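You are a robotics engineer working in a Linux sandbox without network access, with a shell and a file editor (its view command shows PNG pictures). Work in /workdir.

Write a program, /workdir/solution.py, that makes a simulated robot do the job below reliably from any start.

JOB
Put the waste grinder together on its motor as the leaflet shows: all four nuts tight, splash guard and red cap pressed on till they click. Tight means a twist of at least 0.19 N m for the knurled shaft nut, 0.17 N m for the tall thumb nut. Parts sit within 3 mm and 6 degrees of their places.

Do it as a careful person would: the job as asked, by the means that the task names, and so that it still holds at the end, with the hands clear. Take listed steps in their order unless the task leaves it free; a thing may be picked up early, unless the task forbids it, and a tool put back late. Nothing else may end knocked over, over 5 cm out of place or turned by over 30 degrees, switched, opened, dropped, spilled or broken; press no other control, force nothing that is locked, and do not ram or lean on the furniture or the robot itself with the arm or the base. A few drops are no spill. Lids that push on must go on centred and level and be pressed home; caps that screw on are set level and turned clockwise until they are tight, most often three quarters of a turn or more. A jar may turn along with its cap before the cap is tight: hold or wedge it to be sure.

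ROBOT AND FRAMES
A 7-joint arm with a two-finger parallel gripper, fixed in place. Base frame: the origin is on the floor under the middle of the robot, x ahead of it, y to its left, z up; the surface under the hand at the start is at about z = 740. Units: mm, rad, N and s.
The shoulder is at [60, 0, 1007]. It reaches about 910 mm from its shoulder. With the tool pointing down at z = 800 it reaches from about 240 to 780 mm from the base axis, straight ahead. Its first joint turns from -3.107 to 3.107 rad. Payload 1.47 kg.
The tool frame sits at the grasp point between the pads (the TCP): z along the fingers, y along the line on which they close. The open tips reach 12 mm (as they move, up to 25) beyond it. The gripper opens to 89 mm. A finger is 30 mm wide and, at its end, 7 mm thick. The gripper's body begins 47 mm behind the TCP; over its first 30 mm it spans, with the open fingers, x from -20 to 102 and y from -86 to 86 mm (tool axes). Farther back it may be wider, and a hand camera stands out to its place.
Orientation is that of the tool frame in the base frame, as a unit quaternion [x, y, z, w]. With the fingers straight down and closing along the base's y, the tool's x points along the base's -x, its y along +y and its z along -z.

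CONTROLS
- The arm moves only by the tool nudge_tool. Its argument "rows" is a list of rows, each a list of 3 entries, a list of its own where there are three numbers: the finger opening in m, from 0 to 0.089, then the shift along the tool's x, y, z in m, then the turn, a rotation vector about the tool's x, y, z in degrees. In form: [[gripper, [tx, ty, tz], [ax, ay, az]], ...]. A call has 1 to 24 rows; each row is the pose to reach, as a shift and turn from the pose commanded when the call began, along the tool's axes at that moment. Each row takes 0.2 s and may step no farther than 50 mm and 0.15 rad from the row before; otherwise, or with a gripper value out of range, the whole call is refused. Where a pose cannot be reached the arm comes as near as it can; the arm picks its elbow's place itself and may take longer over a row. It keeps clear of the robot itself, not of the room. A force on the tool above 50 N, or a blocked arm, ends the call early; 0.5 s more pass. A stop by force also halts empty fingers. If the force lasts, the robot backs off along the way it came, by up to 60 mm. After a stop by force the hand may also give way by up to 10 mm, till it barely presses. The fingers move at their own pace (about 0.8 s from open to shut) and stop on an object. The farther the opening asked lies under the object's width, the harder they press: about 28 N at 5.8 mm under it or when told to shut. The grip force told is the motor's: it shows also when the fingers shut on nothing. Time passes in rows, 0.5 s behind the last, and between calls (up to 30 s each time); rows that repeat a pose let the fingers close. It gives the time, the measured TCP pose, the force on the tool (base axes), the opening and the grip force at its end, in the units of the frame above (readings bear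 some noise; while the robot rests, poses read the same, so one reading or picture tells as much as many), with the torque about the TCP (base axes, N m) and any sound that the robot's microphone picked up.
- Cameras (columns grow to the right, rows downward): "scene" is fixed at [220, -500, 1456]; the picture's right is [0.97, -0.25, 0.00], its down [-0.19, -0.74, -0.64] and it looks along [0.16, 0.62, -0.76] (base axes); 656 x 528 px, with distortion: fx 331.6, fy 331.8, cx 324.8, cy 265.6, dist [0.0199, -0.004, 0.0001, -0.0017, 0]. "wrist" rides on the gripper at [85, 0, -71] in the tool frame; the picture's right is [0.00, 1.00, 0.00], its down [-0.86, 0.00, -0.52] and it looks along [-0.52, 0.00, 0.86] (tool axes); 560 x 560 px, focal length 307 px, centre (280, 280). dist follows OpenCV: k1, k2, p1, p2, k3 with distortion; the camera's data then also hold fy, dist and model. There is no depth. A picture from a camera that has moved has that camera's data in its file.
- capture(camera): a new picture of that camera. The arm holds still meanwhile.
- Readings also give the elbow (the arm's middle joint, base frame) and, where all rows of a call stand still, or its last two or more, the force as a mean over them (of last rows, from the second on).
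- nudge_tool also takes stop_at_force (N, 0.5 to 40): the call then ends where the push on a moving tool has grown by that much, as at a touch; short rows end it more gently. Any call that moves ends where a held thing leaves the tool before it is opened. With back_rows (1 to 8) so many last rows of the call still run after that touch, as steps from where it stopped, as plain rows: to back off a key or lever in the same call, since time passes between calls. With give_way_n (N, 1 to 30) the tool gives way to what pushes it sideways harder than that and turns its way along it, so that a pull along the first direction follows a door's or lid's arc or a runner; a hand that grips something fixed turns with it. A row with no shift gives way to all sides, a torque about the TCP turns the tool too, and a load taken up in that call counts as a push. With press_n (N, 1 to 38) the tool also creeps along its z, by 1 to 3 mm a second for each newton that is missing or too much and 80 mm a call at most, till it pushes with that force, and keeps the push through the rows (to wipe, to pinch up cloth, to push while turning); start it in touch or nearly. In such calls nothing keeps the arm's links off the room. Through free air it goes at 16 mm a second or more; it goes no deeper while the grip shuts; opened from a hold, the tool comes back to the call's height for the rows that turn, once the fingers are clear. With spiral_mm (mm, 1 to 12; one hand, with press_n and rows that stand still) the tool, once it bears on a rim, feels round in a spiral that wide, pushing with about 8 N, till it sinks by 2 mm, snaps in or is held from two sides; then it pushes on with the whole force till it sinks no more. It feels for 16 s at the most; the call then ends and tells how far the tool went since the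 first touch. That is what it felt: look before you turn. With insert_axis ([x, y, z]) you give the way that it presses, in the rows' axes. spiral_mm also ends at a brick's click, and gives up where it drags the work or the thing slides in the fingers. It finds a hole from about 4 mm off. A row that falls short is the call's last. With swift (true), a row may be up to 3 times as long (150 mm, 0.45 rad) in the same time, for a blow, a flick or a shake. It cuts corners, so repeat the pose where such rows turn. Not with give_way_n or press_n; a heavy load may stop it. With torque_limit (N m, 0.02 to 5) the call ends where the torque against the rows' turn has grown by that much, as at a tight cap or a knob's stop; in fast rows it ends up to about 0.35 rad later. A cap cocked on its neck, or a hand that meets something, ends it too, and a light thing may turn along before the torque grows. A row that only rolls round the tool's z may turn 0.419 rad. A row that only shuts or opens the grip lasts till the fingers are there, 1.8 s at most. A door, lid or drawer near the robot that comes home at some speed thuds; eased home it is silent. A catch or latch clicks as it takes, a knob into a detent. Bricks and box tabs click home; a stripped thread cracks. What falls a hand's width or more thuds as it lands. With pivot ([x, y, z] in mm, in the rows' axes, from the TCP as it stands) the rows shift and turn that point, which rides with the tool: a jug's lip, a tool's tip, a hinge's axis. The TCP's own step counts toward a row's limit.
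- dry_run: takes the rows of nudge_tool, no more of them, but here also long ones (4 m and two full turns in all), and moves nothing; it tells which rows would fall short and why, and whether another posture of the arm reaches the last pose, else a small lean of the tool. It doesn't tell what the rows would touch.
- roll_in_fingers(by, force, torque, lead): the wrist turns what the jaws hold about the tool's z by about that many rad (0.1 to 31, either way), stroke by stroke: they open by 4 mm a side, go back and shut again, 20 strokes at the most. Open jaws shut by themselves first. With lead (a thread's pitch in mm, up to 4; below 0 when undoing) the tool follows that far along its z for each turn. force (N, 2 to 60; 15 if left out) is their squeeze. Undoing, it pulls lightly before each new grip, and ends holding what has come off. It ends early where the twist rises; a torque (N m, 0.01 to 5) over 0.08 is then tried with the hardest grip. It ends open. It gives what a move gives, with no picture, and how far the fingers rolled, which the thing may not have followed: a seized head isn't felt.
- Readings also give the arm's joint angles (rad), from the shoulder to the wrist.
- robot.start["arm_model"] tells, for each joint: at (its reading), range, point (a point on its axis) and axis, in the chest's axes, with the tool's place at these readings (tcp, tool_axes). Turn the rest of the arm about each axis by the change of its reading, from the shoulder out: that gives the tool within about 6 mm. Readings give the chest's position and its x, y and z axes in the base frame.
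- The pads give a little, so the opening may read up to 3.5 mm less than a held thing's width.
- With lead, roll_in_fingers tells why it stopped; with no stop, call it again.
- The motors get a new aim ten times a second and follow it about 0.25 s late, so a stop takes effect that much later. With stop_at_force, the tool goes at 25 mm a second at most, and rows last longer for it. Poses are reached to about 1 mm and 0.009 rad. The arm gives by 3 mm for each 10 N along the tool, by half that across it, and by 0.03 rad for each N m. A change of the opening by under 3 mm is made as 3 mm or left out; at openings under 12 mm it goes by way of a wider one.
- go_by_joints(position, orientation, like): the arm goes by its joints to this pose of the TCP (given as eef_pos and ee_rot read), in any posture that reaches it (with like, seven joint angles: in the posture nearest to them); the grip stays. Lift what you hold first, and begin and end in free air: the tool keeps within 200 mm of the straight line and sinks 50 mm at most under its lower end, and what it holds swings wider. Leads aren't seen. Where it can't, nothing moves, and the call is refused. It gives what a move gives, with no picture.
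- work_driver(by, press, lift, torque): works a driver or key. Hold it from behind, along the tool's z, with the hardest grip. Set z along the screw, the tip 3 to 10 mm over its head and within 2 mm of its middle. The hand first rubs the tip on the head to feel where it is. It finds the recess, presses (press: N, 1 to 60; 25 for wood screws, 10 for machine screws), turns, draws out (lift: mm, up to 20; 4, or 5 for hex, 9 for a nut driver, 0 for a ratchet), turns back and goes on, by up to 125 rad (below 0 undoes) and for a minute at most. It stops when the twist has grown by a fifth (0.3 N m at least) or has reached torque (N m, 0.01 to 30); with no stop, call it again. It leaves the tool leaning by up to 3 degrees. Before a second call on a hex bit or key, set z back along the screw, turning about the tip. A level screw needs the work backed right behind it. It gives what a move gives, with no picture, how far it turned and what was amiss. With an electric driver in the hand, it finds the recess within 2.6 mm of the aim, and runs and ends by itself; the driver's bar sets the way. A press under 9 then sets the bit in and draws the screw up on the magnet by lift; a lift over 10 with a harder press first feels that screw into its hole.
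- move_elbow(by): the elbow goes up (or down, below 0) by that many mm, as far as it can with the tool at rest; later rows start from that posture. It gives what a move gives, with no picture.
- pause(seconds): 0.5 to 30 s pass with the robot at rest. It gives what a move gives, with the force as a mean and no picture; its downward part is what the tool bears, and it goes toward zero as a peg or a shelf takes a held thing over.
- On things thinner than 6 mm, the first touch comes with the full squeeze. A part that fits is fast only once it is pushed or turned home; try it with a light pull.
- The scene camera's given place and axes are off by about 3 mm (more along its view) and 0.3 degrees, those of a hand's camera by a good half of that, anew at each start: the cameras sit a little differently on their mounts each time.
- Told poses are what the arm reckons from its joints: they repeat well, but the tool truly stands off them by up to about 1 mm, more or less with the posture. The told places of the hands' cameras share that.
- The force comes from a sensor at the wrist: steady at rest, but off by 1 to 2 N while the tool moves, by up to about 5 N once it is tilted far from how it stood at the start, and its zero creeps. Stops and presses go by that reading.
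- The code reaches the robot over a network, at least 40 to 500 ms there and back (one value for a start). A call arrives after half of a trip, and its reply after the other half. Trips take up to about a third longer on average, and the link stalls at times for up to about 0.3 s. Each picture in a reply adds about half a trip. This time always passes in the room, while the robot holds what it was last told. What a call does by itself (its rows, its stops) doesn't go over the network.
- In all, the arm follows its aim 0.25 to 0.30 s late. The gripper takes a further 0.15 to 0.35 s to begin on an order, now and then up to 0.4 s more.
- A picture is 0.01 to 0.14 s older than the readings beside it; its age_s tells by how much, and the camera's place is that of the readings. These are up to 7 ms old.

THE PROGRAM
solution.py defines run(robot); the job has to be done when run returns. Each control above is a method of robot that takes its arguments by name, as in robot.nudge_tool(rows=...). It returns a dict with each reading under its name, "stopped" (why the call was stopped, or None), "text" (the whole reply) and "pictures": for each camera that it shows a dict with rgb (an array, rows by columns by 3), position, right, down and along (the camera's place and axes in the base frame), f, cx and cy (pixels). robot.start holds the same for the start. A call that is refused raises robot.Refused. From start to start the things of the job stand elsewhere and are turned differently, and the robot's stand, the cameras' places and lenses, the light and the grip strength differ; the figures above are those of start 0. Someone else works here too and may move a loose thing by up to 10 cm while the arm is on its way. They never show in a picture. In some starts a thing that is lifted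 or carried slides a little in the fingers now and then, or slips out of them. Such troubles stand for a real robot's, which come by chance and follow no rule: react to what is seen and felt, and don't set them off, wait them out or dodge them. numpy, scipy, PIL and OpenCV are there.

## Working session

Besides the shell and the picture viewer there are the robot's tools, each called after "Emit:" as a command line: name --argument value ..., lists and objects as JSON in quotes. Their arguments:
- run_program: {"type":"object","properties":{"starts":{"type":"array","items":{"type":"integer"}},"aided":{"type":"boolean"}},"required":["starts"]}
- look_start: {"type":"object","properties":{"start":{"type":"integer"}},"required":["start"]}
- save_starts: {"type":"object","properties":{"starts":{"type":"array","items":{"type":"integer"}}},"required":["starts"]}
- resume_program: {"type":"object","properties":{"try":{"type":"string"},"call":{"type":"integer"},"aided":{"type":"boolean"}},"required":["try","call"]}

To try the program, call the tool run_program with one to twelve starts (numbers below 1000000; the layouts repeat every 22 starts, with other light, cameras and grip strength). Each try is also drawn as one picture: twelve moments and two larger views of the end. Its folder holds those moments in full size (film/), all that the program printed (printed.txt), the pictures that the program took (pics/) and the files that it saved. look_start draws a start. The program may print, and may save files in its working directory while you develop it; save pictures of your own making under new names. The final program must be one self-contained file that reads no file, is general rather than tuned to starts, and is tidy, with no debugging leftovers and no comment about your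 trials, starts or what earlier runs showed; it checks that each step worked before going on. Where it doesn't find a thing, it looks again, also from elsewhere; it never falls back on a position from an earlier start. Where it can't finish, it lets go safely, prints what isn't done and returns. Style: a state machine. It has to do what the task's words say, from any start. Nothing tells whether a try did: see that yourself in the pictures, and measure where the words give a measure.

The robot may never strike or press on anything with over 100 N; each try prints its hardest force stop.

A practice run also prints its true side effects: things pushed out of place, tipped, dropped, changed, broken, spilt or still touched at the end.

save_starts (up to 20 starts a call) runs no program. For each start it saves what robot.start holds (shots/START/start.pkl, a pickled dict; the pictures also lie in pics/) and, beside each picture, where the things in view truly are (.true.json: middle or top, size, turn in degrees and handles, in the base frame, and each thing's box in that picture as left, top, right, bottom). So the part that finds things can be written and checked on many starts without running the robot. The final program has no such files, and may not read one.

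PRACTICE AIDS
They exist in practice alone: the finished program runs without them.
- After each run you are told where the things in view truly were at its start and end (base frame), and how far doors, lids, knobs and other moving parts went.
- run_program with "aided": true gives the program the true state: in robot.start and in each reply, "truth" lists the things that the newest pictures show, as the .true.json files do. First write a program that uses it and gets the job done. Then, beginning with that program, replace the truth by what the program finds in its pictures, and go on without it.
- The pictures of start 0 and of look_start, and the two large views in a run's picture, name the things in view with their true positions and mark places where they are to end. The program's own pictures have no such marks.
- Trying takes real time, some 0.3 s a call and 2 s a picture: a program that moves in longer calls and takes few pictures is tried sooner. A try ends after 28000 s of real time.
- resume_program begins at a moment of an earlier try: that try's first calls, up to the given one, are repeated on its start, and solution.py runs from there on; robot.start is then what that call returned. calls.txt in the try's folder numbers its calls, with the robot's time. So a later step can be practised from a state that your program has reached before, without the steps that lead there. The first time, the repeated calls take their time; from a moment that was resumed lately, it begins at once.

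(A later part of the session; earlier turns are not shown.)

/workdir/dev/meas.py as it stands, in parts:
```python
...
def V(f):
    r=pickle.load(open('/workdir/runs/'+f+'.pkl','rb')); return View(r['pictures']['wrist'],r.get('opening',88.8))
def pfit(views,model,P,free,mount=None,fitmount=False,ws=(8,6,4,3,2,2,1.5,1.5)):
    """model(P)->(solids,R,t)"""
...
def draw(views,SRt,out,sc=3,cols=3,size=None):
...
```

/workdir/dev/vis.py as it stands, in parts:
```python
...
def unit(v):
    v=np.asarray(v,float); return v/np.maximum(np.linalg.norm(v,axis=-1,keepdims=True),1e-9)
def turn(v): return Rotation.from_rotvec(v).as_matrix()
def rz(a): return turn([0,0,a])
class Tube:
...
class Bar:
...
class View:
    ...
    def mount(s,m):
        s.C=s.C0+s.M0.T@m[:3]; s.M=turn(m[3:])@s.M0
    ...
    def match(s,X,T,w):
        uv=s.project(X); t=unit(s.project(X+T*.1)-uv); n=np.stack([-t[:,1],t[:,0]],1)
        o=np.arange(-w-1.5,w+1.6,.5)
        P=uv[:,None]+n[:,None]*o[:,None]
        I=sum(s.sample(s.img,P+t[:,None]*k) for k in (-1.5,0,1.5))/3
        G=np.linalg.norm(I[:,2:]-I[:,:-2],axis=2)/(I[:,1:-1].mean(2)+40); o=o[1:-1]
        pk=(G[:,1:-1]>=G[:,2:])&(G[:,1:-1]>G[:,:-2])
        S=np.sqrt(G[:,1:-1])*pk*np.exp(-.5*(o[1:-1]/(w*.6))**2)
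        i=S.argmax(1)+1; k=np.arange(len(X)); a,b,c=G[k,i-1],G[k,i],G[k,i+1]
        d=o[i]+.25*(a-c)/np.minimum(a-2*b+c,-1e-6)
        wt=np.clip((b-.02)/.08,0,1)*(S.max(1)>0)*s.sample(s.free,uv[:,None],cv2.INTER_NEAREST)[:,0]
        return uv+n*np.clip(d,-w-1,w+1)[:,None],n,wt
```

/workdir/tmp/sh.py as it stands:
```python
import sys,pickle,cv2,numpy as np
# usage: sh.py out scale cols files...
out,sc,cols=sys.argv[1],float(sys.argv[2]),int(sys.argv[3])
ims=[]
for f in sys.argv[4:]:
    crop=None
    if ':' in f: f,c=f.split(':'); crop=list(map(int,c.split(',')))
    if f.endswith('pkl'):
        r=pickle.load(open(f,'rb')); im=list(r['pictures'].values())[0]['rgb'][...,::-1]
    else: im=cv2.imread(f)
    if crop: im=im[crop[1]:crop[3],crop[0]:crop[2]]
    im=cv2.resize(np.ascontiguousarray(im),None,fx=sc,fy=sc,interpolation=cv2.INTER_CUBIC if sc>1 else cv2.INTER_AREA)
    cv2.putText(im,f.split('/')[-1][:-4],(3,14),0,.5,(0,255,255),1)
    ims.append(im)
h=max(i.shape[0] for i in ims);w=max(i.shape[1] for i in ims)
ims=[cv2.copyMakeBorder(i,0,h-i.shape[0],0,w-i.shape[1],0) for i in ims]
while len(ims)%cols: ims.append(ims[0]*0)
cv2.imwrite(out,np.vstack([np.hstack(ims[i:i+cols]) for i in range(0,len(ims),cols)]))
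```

Emit:
run_program --starts '[8]' --aided true

```text
start 8: the program ran to its end; ended at 371 s after 189 calls; force stops 4, the hardest at 50 N; side effects: none; picture: runs/009_start8/film.png
truly, at the start (base frame, mm): shaft seal middle [291.0, 169.0, 744.0], turned 142.0 degrees; shaft spacer middle [463.0, 238.0, 745.0], turned -89.0 degrees; spinning plate middle [462.0, -285.0, 748.0], turned 7.0 degrees; swivel lug middle [452.0, 170.0, 746.0], turned -25.0 degrees; swivel lug middle [359.0, -97.0, 746.0], turned -51.0 degrees; grind ring middle [600.0, -196.0, 760.0], turned 178.0 degrees; grinder hopper middle [585.0, 232.0, 781.0], turned 1.0 degrees; knurled shaft nut middle [397.0, 75.0, 748.0], turned -100.0 degrees; tall thumb nut middle [300.0, -7.0, 750.0], turned 143.0 degrees; tall thumb nut middle [342.0, -325.0, 750.0], turned 151.0 degrees; tall thumb nut middle [479.0, -176.0, 750.0], turned -177.0 degrees; splash guard middle [350.0, 272.0, 748.0], turned 179.0 degrees; inlet cap middle [327.0, 109.0, 749.0], turned -99.0 degrees; grinder motor middle [507.0, 0.0, 814.0], turned -90.0 degrees; nut holder middle [328.0, -225.0, 751.0], turned -90.0 degrees
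truly, at the end (base frame, mm): shaft seal middle [291.0, 169.0, 744.0], turned 142.0 degrees; shaft spacer middle [463.0, 238.0, 745.0], turned -89.0 degrees; spinning plate middle [462.0, -285.0, 748.0], turned 7.0 degrees; swivel lug middle [452.0, 170.0, 746.0], turned -25.0 degrees; swivel lug middle [359.0, -97.0, 746.0], turned -51.0 degrees; grind ring middle [600.0, -196.0, 760.0], turned 178.0 degrees; grinder hopper middle [642.0, 211.0, 781.0], turned 2.0 degrees; knurled shaft nut middle [397.0, 75.0, 748.0], turned -100.0 degrees; tall thumb nut middle [300.0, -7.0, 750.0], turned 143.0 degrees; tall thumb nut middle [342.0, -325.0, 750.0], turned 151.0 degrees; tall thumb nut middle [479.0, -176.0, 750.0], turned -177.0 degrees; splash guard middle [350.0, 272.0, 748.0], turned 179.0 degrees; inlet cap middle [327.0, 109.0, 749.0], turned -99.0 degrees; nut holder middle [328.0, -225.0, 751.0], turned -90.0 degrees; grinder motor middle [507.0, 0.0, 814.0], turned -90.0 degrees; housing seal middle [333.0, -425.0, 743.0], turned -90.0 degrees
s are from after the stop); the commanded pose is now the measured one
jump [ 0.2  -0.52  0.    2.59  0.    0.93 -2.72] [0.22, -0.524, -0.019, 2.592, -0.003, 0.925, -2.714] [-0.3  0.1 -0.6] 6.0 None
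jump [-0.01 -0.45  0.    2.53  0.41  1.09  1.37] [-0.026, -0.447, 0.012, 2.524, 0.415, 1.091, 1.368] [-0.2 -0.2  0.6] 5.5 None
STOP stopped in row 5: the force on the tool passed its limit at 50 N (the readings are from after the stop); the commanded pose is now the measured one
jump [-0.03 -1.9   0.    3.19  0.    1.32 -0.  ] [0.408, -1.953, -0.295, 3.159, -0.515, 1.443, 0.412] [ 0.  -0.3 -0.1] 2.6 None
jump [-0.08 -0.85  0.    2.74  0.    1.25 -1.68] [-0.063, -0.845, -0.016, 2.735, -0.012, 1.251, -1.669] [ 0.1 -0.3  0.4] 3.5 None
jump [-0.   -1.    0.    2.84 -0.    1.15  2.73] [-0.054, -1.005, 0.045, 2.843, 0.038, 1.152, 2.691] [-0.   0.1 -0.4] 5.8 None
jump [ 0.34 -0.89  0.    2.78 -0.38  1.3  -1.13] [0.346, -0.887, -0.007, 2.784, -0.38, 1.304, -1.131] [ 0.  -0.  -0.5] 5.2 None
jump [ 0.75 -0.74  0.    2.9  -0.    0.44  0.  ] [0.745, -0.735, 0.007, 2.897, 0.012, 0.44, -0.005] [ 0.4 -0.1  0.4] 2.3 None
jump [ 0.75 -0.23  0.    2.31  0.    1.07  2.35] [0.686, -0.232, 0.063, 2.306, 0.016, 1.066, 2.337] [-0.2  0.1  0. ] 3.6 None
jump [ 0.75 -0.38  0.    2.48 -0.    0.89 -2.7 ] [0.77, -0.382, -0.014, 2.484, -0.009, 0.887, -2.691] [0.2 0.5 0.1] 6.5 None
jump [ 0.5  -0.26  0.    2.37  0.42  1.07  1.88] [0.506, -0.265, -0.002, 2.37, 0.419, 1.065, 1.88] [0.1 0.6 0.2] 6.0 None
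jump [ 0.39 -1.49  0.    3.14 -0.    0.95  0.  ] [0.387, -1.485, -0.01, 3.142, -0.005, 0.944, -0.002] [ 0.6 -0.4  0. ] 3.0 None
jump [ 0.43 -0.62  0.    2.61  0.    1.15  2.03] [0.408, -0.614, 0.012, 2.608, 0.012, 1.15, 2.012] [ 0.3 -0.2  0. ] 2.2 None
jump [ 0.37 -0.77  0.    2.74  0.    1.02 -2.72] [0.394, -0.764, -0.026, 2.735, -0.014, 1.021, -2.71] [-0.   0.1 -0.1] 6.2 None
jump [ 0.1  -0.66  0.    2.67  0.4   1.17  1.52] [0.079, -0.654, 0.016, 2.662, 0.407, 1.18, 1.504] [-0.  -0.4  0.2] 5.6 None
jump [-0.7  -1.02  0.    3.02  0.    0.6  -0.  ] [-0.689, -1.014, -0.016, 3.018, -0.01, 0.6, 0.003] [ 0.3  0.  -0.1] 2.6 None
jump [-0.7  -0.4   0.    2.45  0.    1.09 -2.3 ] [-0.654, -0.4, -0.038, 2.45, -0.016, 1.089, -2.283] [0.6 0.2 0.7] 4.2 None
jump [-0.7  -0.56  0.    2.62  0.    0.94  2.7 ] [-0.726, -0.56, 0.026, 2.613, 0.017, 0.942, 2.684] [0.5 0.1 0.3] 6.5 None
jump [-0.41 -0.43  0.    2.51 -0.41  1.11 -1.8 ] [-0.363, -0.428, -0.042, 2.505, -0.429, 1.114, -1.778] [-0.   0.1 -0.3] 5.9 None
```

```bash
cd /workdir; ls runs/009_start8/*.pkl | wc -l; d=runs/009_start8; python3 tmp/sh.py tmp/a.png 2.2 8 $(for n in shaft_seal shaft_spacer swivel_lug knurled_shaft_nut inlet_cap; do for k in 0 1 2 3; do echo $d/$n$k.pkl:230,230,330,330; done; done); python3 tmp/sh.py tmp/b.png 1.2 4 $(for n in spinning_plate splash_guard grind_ring tall_thumb_nut; do for k in 0 1 2 3; do echo $d/$n$k.pkl:140,160,420,400; done; done)
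```

```text
47
```

View /workdir/tmp/a.png

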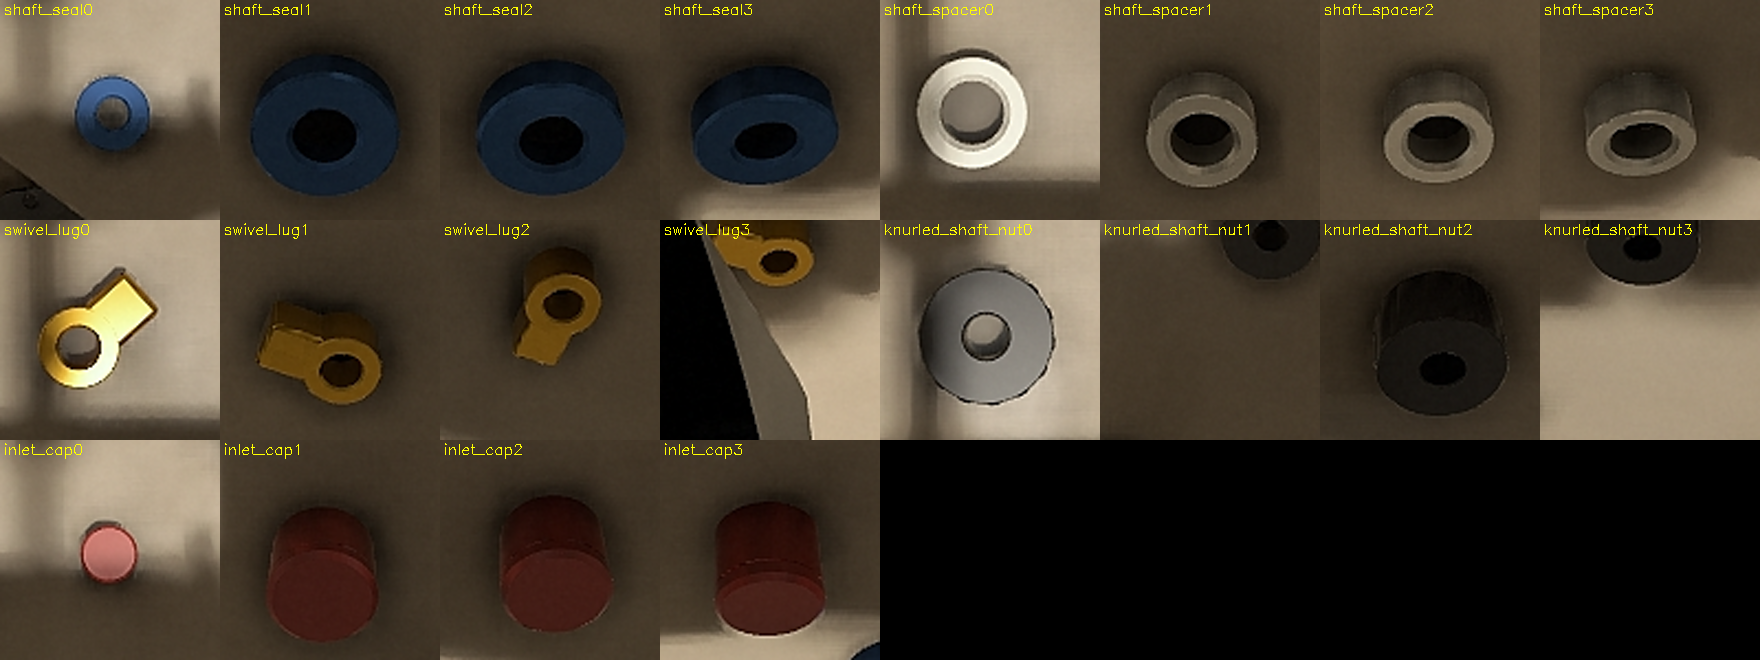

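View /workdir/tmp/b.png

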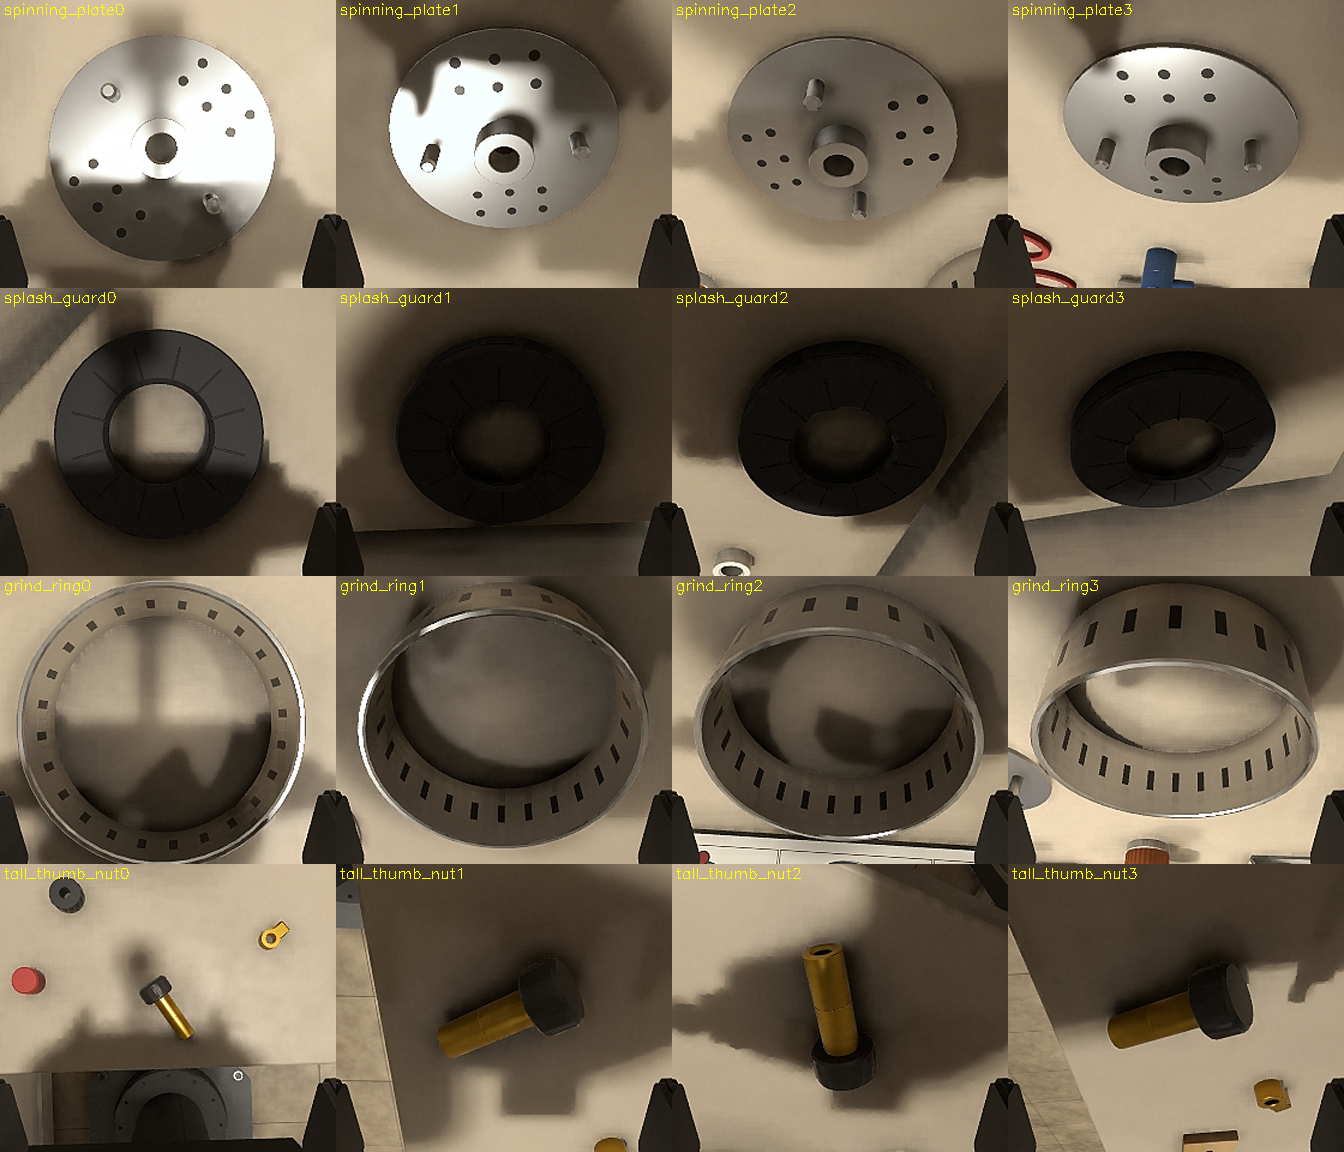

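```bash
cd /workdir; sed -i 's#/(I\[:,1:-1\].mean(2)+40)#/(I[:,1:-1].mean(2)+25)#' dev/vis.py; cat > tmp/m2.py <<'E'
import sys; sys.path.insert(0,'/workdir/dev')
from meas import *
D='009_start8/'
def motor(g):
    S=[Tube(62,96,114.5,59,n=120),Tube(59,96,101.5,n=60),Tube(6,101.5,135,n=16),Tube(3.6,135,149,n=16)]
    for an in (0,1.92,-1.92):
        S+=[Bar(61,91,8.7,106,114.5,an),Tube(3,114.5,135,x=82*math.cos(an),y=82*math.sin(an),n=16)]
    return S,rz(g['yaw']),np.array([g['x'],g['y'],740+g['z']])
P,m=pfit([V(D+f'mot{k}') for k in range(3)],motor,dict(x=492.5,y=0,yaw=0,z=0),['x','y','yaw','z'],fitmount=True)
ims=[]
def do(name,ks,S,P,free,fix=()):
    vs=[V(D+f'{name}{k}') for k in ks]; print(name,end=' ')
    f=lambda g:(S(g),rz(g.get('yaw',0)),np.array([g['x'],g['y'],740]))
    P,_=pfit(vs,f,P,[k for k in('x','y','yaw') if k in P],m,ws=(5,4,3))
    P,_=pfit(vs,f,P,[k for k in P if k not in fix],m,ws=(3,2,2,1.5,1.5))
    ims.extend(draw([v],f(P),None,300,1) for v in vs[:2])
do('shaft_seal',(1,2,3,0),lambda g:[Tube(g['r'],0,g['h'],g['b'],n=40)],dict(x=291,y=169,r=15,h=9,b=6.5),0)
do('shaft_spacer',(0,1,2,3),lambda g:[Tube(g['r'],0,g['h'],g['b'],n=40)],dict(x=463,y=238,r=11,h=10,b=6.5),0)
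do('knurled_shaft_nut',(0,2,3),lambda g:[Tube(g['r'],0,g['h'],g['b'],n=40)],dict(x=397,y=75,r=13,h=16,b=4.5),0)
do('inlet_cap',(1,3,2,0),lambda g:[Tube(g['r'],0,g['h'],n=40)],dict(x=327,y=109,r=11,h=19),0)
a=math.radians(-25)
do('swivel_lug',(0,1,2),lambda g:[Tube(g['r'],0,g['h'],g['b'],n=30),Bar(6,g['l'],g['w'],0,g['h2'])],dict(x=452-4.5*math.cos(a),y=170-4.5*math.sin(a),yaw=a,r=8,h=11,b=4.3,l=17,w=5.5,h2=11),0)
do('spinning_plate',(1,3,2,0),lambda g:[Tube(g['r'],0,g['h']),Tube(g['rh'],g['h'],g['hh'],g['b'])]+[Tube(g['rp'],g['h'],g['hp'],x=s*g['d']) for s in(1,-1)]+[Tube(g['rd'],g['h']-.1,g['h'],x=r*math.sin(k*g['an']),y=s*r*math.cos(k*g['an'])) for s in(1,-1) for r in(g['r1'],g['r2']) for k in(-1,0,1)],dict(x=462,y=-285,yaw=math.radians(7),r=52,h=3,rh=13,hh=17,b=6.7,rp=3.5,hp=17,d=33,rd=2.2,r1=32,r2=43,an=.42),0)
do('grind_ring',(0,3,2,1),lambda g:[Tube(g['r'],0,g['h'],g['b'])],dict(x=600,y=-196,r=57,h=40,b=54),0)
do('splash_guard',(0,3,2,1),lambda g:[Tube(g['r'],g['z'],g['h'],g['b'])],dict(x=350,y=272,r=45,h=15,b=22,z=1),0)
do('nut_holder',(0,3,2,1),lambda g:[Bar(-g['l'],g['l'],g['w'],0,g['h'])]+[Tube(g['rp'],g['h'],g['hp'],x=s*g['d']) for s in(1,0,-1)],dict(x=328,y=-225,yaw=1.571,l=62,w=20,h=6,rp=2.6,hp=22,d=42),0)
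cv2.imwrite('/workdir/tmp/a.png',np.vstack([np.hstack(ims[i:i+6]) for i in range(0,18,6)]))
pickle.dump(m,open('/workdir/tmp/m8.pkl','wb'))
E
python3 tmp/m2.py;  python3 tmp/sh.py tmp/b.png 1.2 4 runs/009_start8/grinder_hopper{0,1,2,3}.pkl:100,100,460,460 runs/005_start0/hop{A,B,C}.pkl:100,50,460,410
```

```text
{'x': 494.13, 'y': 1.14, 'yaw': 0.01, 'z': 1.94} rms 0.38 n 950 2067
mount [ 0.91 -1.5  -0.8 ] [ 0.07 -0.1  -0.04]
shaft_seal {'x': 291.8, 'y': 170.21} rms 0.73 n 294 511
{'x': 291.65, 'y': 169.96, 'r': 14.99, 'h': 9.53, 'b': 6.26} rms 0.41 n 253 505
shaft_spacer {'x': 463.81, 'y': 240.0} rms 0.99 n 236 506
{'x': 463.84, 'y': 239.28, 'r': 11.08, 'h': 11.5, 'b': 6.19} rms 0.42 n 232 498
knurled_shaft_nut {'x': 398.86, 'y': 75.72} rms 0.98 n 167 358
{'x': 398.99, 'y': 75.94, 'r': 12.82, 'h': 17.09, 'b': 4.2} rms 0.36 n 211 358
inlet_cap {'x': 328.15, 'y': 110.16} rms 0.75 n 163 276
{'x': 328.02, 'y': 109.83, 'r': 10.87, 'h': 19.53} rms 0.48 n 123 276
swivel_lug {'x': 448.53, 'y': 173.87, 'yaw': -0.43} rms 1.14 n 184 444
{'x': 449.1, 'y': 173.47, 'yaw': -0.44, 'r': 7.95, 'h': 12.03, 'b': 3.96, 'l': 16.49, 'w': 5.25, 'h2': 12.1} rms 0.42 n 192 433
spinning_plate {'x': 463.8, 'y': -284.77, 'yaw': 0.14} rms 0.95 n 1203 3292Traceback (most recent call last):
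  File "/workdir/tmp/m2.py", line 23, in <module>
    do('spinning_plate',(1,3,2,0),lambda g:[Tube(g['r'],0,g['h']),Tube(g['rh'],g['h'],g['hh'],g['b'])]+[Tube(g['rp'],g['h'],g['hp'],x=s*g['d']) for s in(1,-1)]+[Tube(g['rd'],g['h']-.1,g['h'],x=r*math.sin(k*g['an']),y=s*r*math.cos(k*g['an'])) for s in(1,-1) for r in(g['r1'],g['r2']) for k in(-1,0,1)],dict(x=462,y=-285,yaw=math.radians(7),r=52,h=3,rh=13,hh=17,b=6.7,rp=3.5,hp=17,d=33,rd=2.2,r1=32,r2=43,an=.42),0)
    ~~^^^^^^^^^^^^^^^^^^^^^^^^^^^^^^^^^^^^^^^^^^^^^^^^^^^^^^^^^^^^^^^^^^^^^^^^^^^^^^^^^^^^^^^^^^^^^^^^^^^^^^^^^^^^^^^^^^^^^^^^^^^^^^^^^^^^^^^^^^^^^^^^^^^^^^^^^^^^^^^^^^^^^^^^^^^^^^^^^^^^^^^^^^^^^^^^^^^^^^^^^^^^^^^^^^^^^^^^^^^^^^^^^^^^^^^^^^^^^^^^^^^^^^^^^^^^^^^^^^^^^^^^^^^^^^^^^^^^^^^^^^^^^^^^^^^^^^^^^^^^^^^^^^^^^^^^^^^^^^^^^^^^^^^^^^^^^^^^^^^^^^^^^^^^^^^^^^^^^^^^^^^^^^^^^^^^^^^^^^^^^^^^^^^^^^^^^^^^^^^^^^^^^^^
  File "/workdir/tmp/m2.py", line 15, in do
    P,_=pfit(vs,f,P,[k for k in P if k not in fix],m,ws=(3,2,2,1.5,1.5))
        ~~~~^^^^^^^^^^^^^^^^^^^^^^^^^^^^^^^^^^^^^^^^^^^^^^^^^^^^^^^^^^^^
  File "/workdir/dev/meas.py", line 22, in pfit
    r=res(x); J=np.stack([(res(x+e*1e-4)-r)/1e-4 for e in np.eye(len(x))],1); dx=0*x
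                           ~~~^^^^^^^^^^
  File "/workdir/dev/meas.py", line 20, in res
    return np.concatenate([((v.project(outline(S,R.T@(v.C-t),False)[0][ok]@R.T+t)-q)*n).sum(1) for v,(ok,q,n,_) in zip(views,D)])
                                       ~~~~~~~~~~~~~~~~~~~~~~~~~~~~~~~^^^^
IndexError: boolean index did not match indexed array along axis 0; size of axis is 1008 but size of corresponding boolean axis is 1004
```

View /workdir/tmp/a.png

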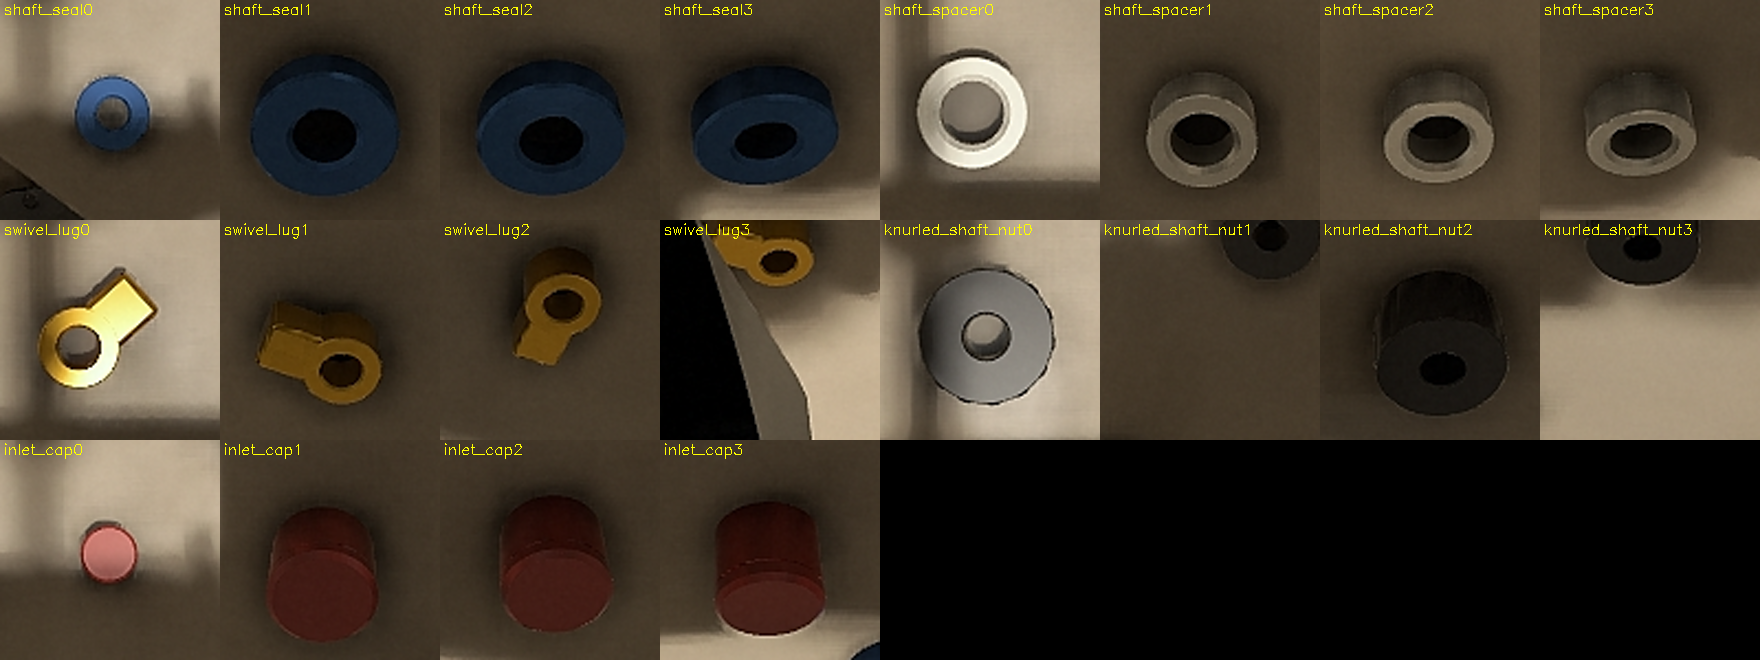

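View /workdir/tmp/b.png

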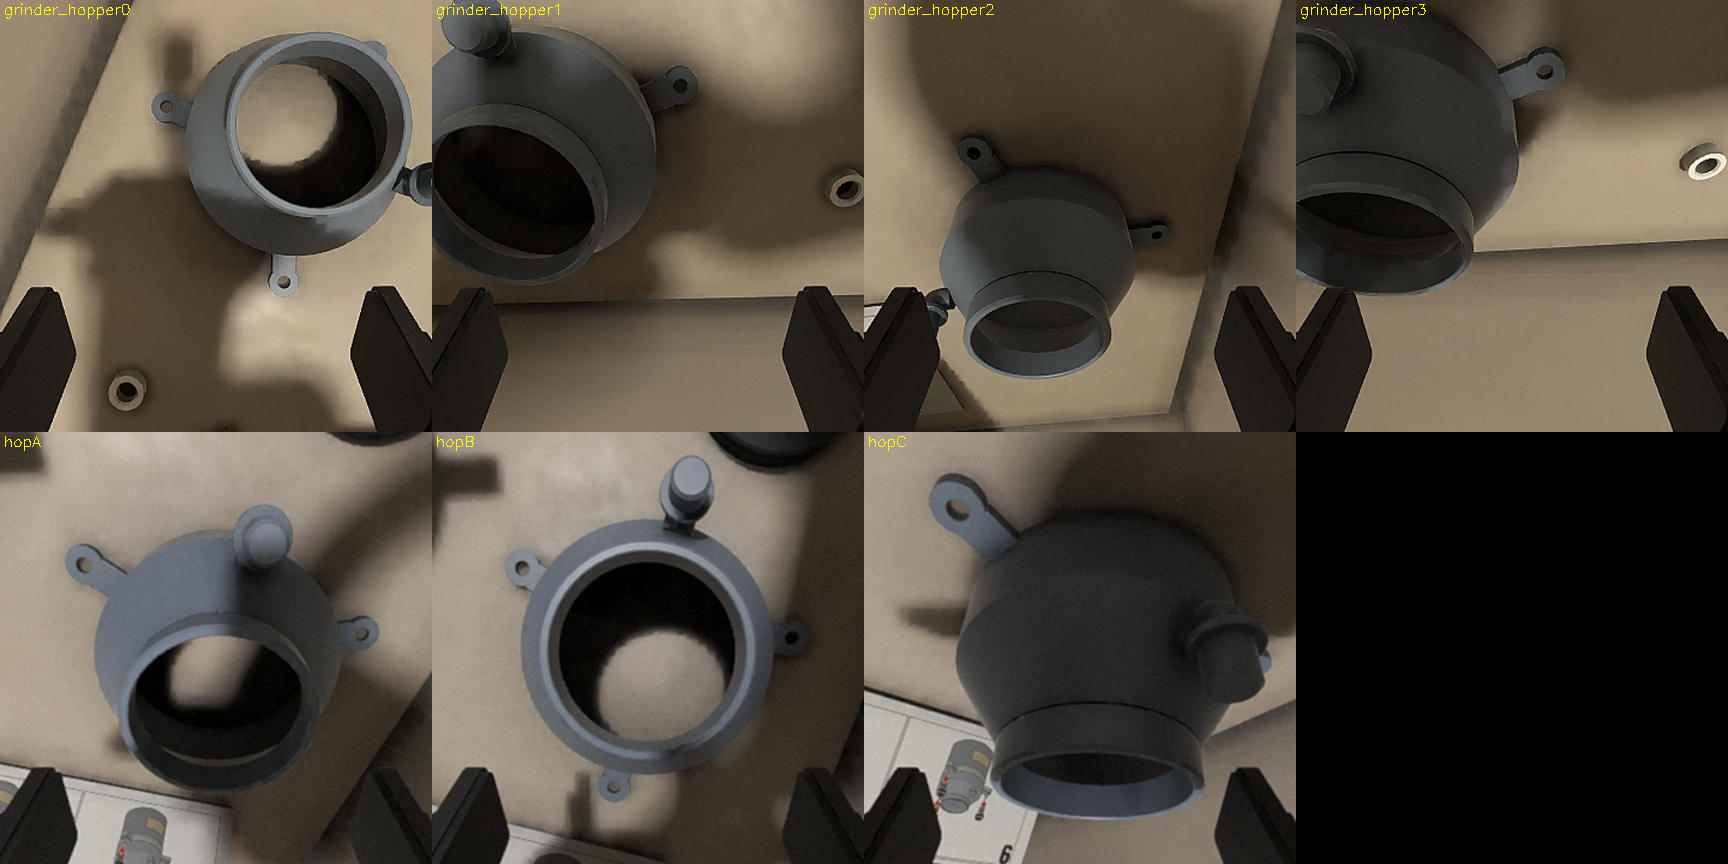

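```bash
cd /workdir; python3 - <<'E'
s=open('tmp/m2.py').read()
s=s.replace("def motor(g):","import vis\n_T=vis.Tube\ndef Tube(r,*a,**k):\n    k.setdefault('n',90 if r>19 else 24); return _T(r,*a,**k)\ndef motor(g):",1)
s=s.replace("np.array([g['x'],g['y'],740]))","np.array([g['x'],g['y'],741]))")
s=s[:s.index("do('shaft_seal'")]+s[s.index("do('spinning_plate'"):s.index("cv2.imwrite")]+'''
def hop(g):
    S=[Tube(g['r'],0,g['z1']),Tube(g['r'],g['z1'],g['z2'],g['b'],top=g['rn']),Tube(g['rn'],g['z2'],g['h'],g['b'])]
    for an in (0,1.92,-1.92):
        S+=[Bar(g['r']-1,76,g['we'],0,g['ze'],an,n=6),Tube(g['re'],0,g['ze'],g['be'],x=82*math.cos(an),y=82*math.sin(an))]
    S+=[Tube(g['rf'],g['zf0'],g['zf'],x=-g['d']),Tube(g['ri'],g['zf'],g['zi'],x=-g['d'])]
    return S
H=dict(r=62,z1=38,z2=66,rn=40,b=36,h=82,we=6,ze=4,re=8.5,be=3.6,rf=11,zf0=58,zf=62,d=72,ri=8,zi=78)
m0=pickle.load(open('/workdir/tmp/mot.pkl','rb'))[1]
vs=[V('005_start0/hop'+c) for c in 'ABC']
def tri(obs):
    A=np.zeros((3,3));b=np.zeros(3)
    for v,uv in obs:
        v.mount(m0);d=v.ray(uv);M=np.eye(3)-np.outer(d,d);A+=M;b+=M@v.C
    return np.linalg.solve(A,b)-[0,0,740]
E=[tri([(vs[0],p),(vs[1],q)]) for p,q in [((170,160),(175,163)),((402,217),(400,221)),((320,143),(316,90))]];print(E)
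c=(E[0]+E[1])/2; u=unit((c-E[2])*[1,1,0]); c=c+u*28.05; print(c,E[2]-c)
H.update(x=c[0],y=c[1],yaw=math.atan2(u[1],u[0]),d=np.linalg.norm((E[2]-c)[:2]),zi=E[2][2],zf=E[2][2]-16,zf0=E[2][2]-20)
f=lambda g:(hop(g),rz(g['yaw']),np.array([g['x'],g['y'],740]))
H,_=pfit(vs,f,H,list(H),m0,ws=(6,5,4,3,2,2,1.5))
ims2=[draw([v],f(H),None,600,1) for v in vs]
def nut(g):
    R=rz(g['yaw'])@turn([0,g['t'],0]); return [Tube(g['r'],0,g['l'],g['b'],n=40),Tube(g['rh'],g['l'],g['h'],n=40)],R,np.array([g['x'],g['y'],g['z']])-R[:,2]*27
vs=[V(D+f'tall_thumb_nut{k}') for k in (1,2,3,0)]
N=dict(x=300.5,y=-6.5,z=751,yaw=math.radians(143+90),t=math.radians(82),r=7,l=40,b=3.3,rh=12.5,h=54)
best=None
for v in vs: v.mount(m)
a=vs[0].at((140+(452-336)/1.2,160+(1040-864)/1.2),748);b=vs[0].at((140+(562-336)/1.2,160+(995-864)/1.2),754);N['yaw']=math.atan2(*(b-a)[1::-1]);print(np.degrees(N['yaw']))
N,_=pfit(vs,nut,N,['x','y','z','yaw','t'],m);N,_=pfit(vs,nut,N,list(N),m,ws=(3,2,2,1.5))
ims+=[draw([v],nut(N),None,300,1) for v in vs]
cv2.imwrite('/workdir/tmp/a.png',np.vstack([np.hstack(ims[i:i+6]) for i in range(0,12,6)]+[np.hstack(ims2)]))
'''
open('tmp/m3.py','w').write(s)
E
python3 tmp/m3.py
```

```text
{'x': 494.13, 'y': 1.14, 'yaw': 0.01, 'z': 1.94} rms 0.38 n 950 2067
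mount [ 0.91 -1.5  -0.8 ] [ 0.07 -0.1  -0.04]
spinning_plate {'x': 463.13, 'y': -284.5, 'yaw': 0.13} rms 1.02 n 1284 4050
{'x': 464.05, 'y': -284.43, 'yaw': 0.13, 'r': 51.85, 'h': 3.55, 'rh': 12.89, 'hh': 16.13, 'b': 6.24, 'rp': 3.22, 'hp': 15.86, 'd': 33.05, 'rd': 1.98, 'r1': 32.16, 'r2': 43.22, 'an': 0.38} rms 0.45 n 1363 4102
grind_ring {'x': 601.09, 'y': -194.61} rms 0.75 n 676 1181
{'x': 601.08, 'y': -194.44, 'r': 56.87, 'h': 39.55, 'b': 54.27} rms 0.45 n 524 1182
splash_guard {'x': 350.27, 'y': 273.16} rms 0.81 n 601 1168
{'x': 350.42, 'y': 273.62, 'r': 45.09, 'h': 13.68, 'b': 22.0, 'z': 0.56} rms 0.44 n 521 1170
nut_holder {'x': 329.77, 'y': -224.79, 'yaw': 1.58} rms 0.85 n 389 789
{'x': 329.88, 'y': -224.8, 'yaw': 1.58, 'l': 61.64, 'w': 19.75, 'h': 8.25, 'rp': 2.72, 'hp': 21.26, 'd': 41.99} rms 0.47 n 349 789
[array([529.25, 174.03,   5.04]), array([520.24, 329.45,   2.87]), array([487.24, 248.71,  68.73])]
[552.7  254.     3.96] [-65.46  -5.28  64.78]
{'r': 62.1, 'z1': 33.35, 'z2': 65.88, 'rn': 39.33, 'b': 35.81, 'h': 81.45, 'we': 7.84, 'ze': 5.13, 're': 9.66, 'be': 3.84, 'rf': 11.05, 'zf0': 47.52, 'zf': 54.59, 'd': 66.24, 'ri': 7.59, 'zi': 70.32, 'x': 553.2, 'y': 252.48, 'yaw': 0.06} rms 0.40 n 1179 2573
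31.848678581697083
{'x': 301.14, 'y': -7.18, 'z': 751.17, 'yaw': 0.57, 't': 1.45} rms 0.53 n 201 536
{'x': 301.4, 'y': -7.08, 'z': 750.99, 'yaw': 0.58, 't': 1.44, 'r': 7.17, 'l': 40.05, 'b': 4.12, 'rh': 12.64, 'h': 53.11} rms 0.47 n 241 545
```

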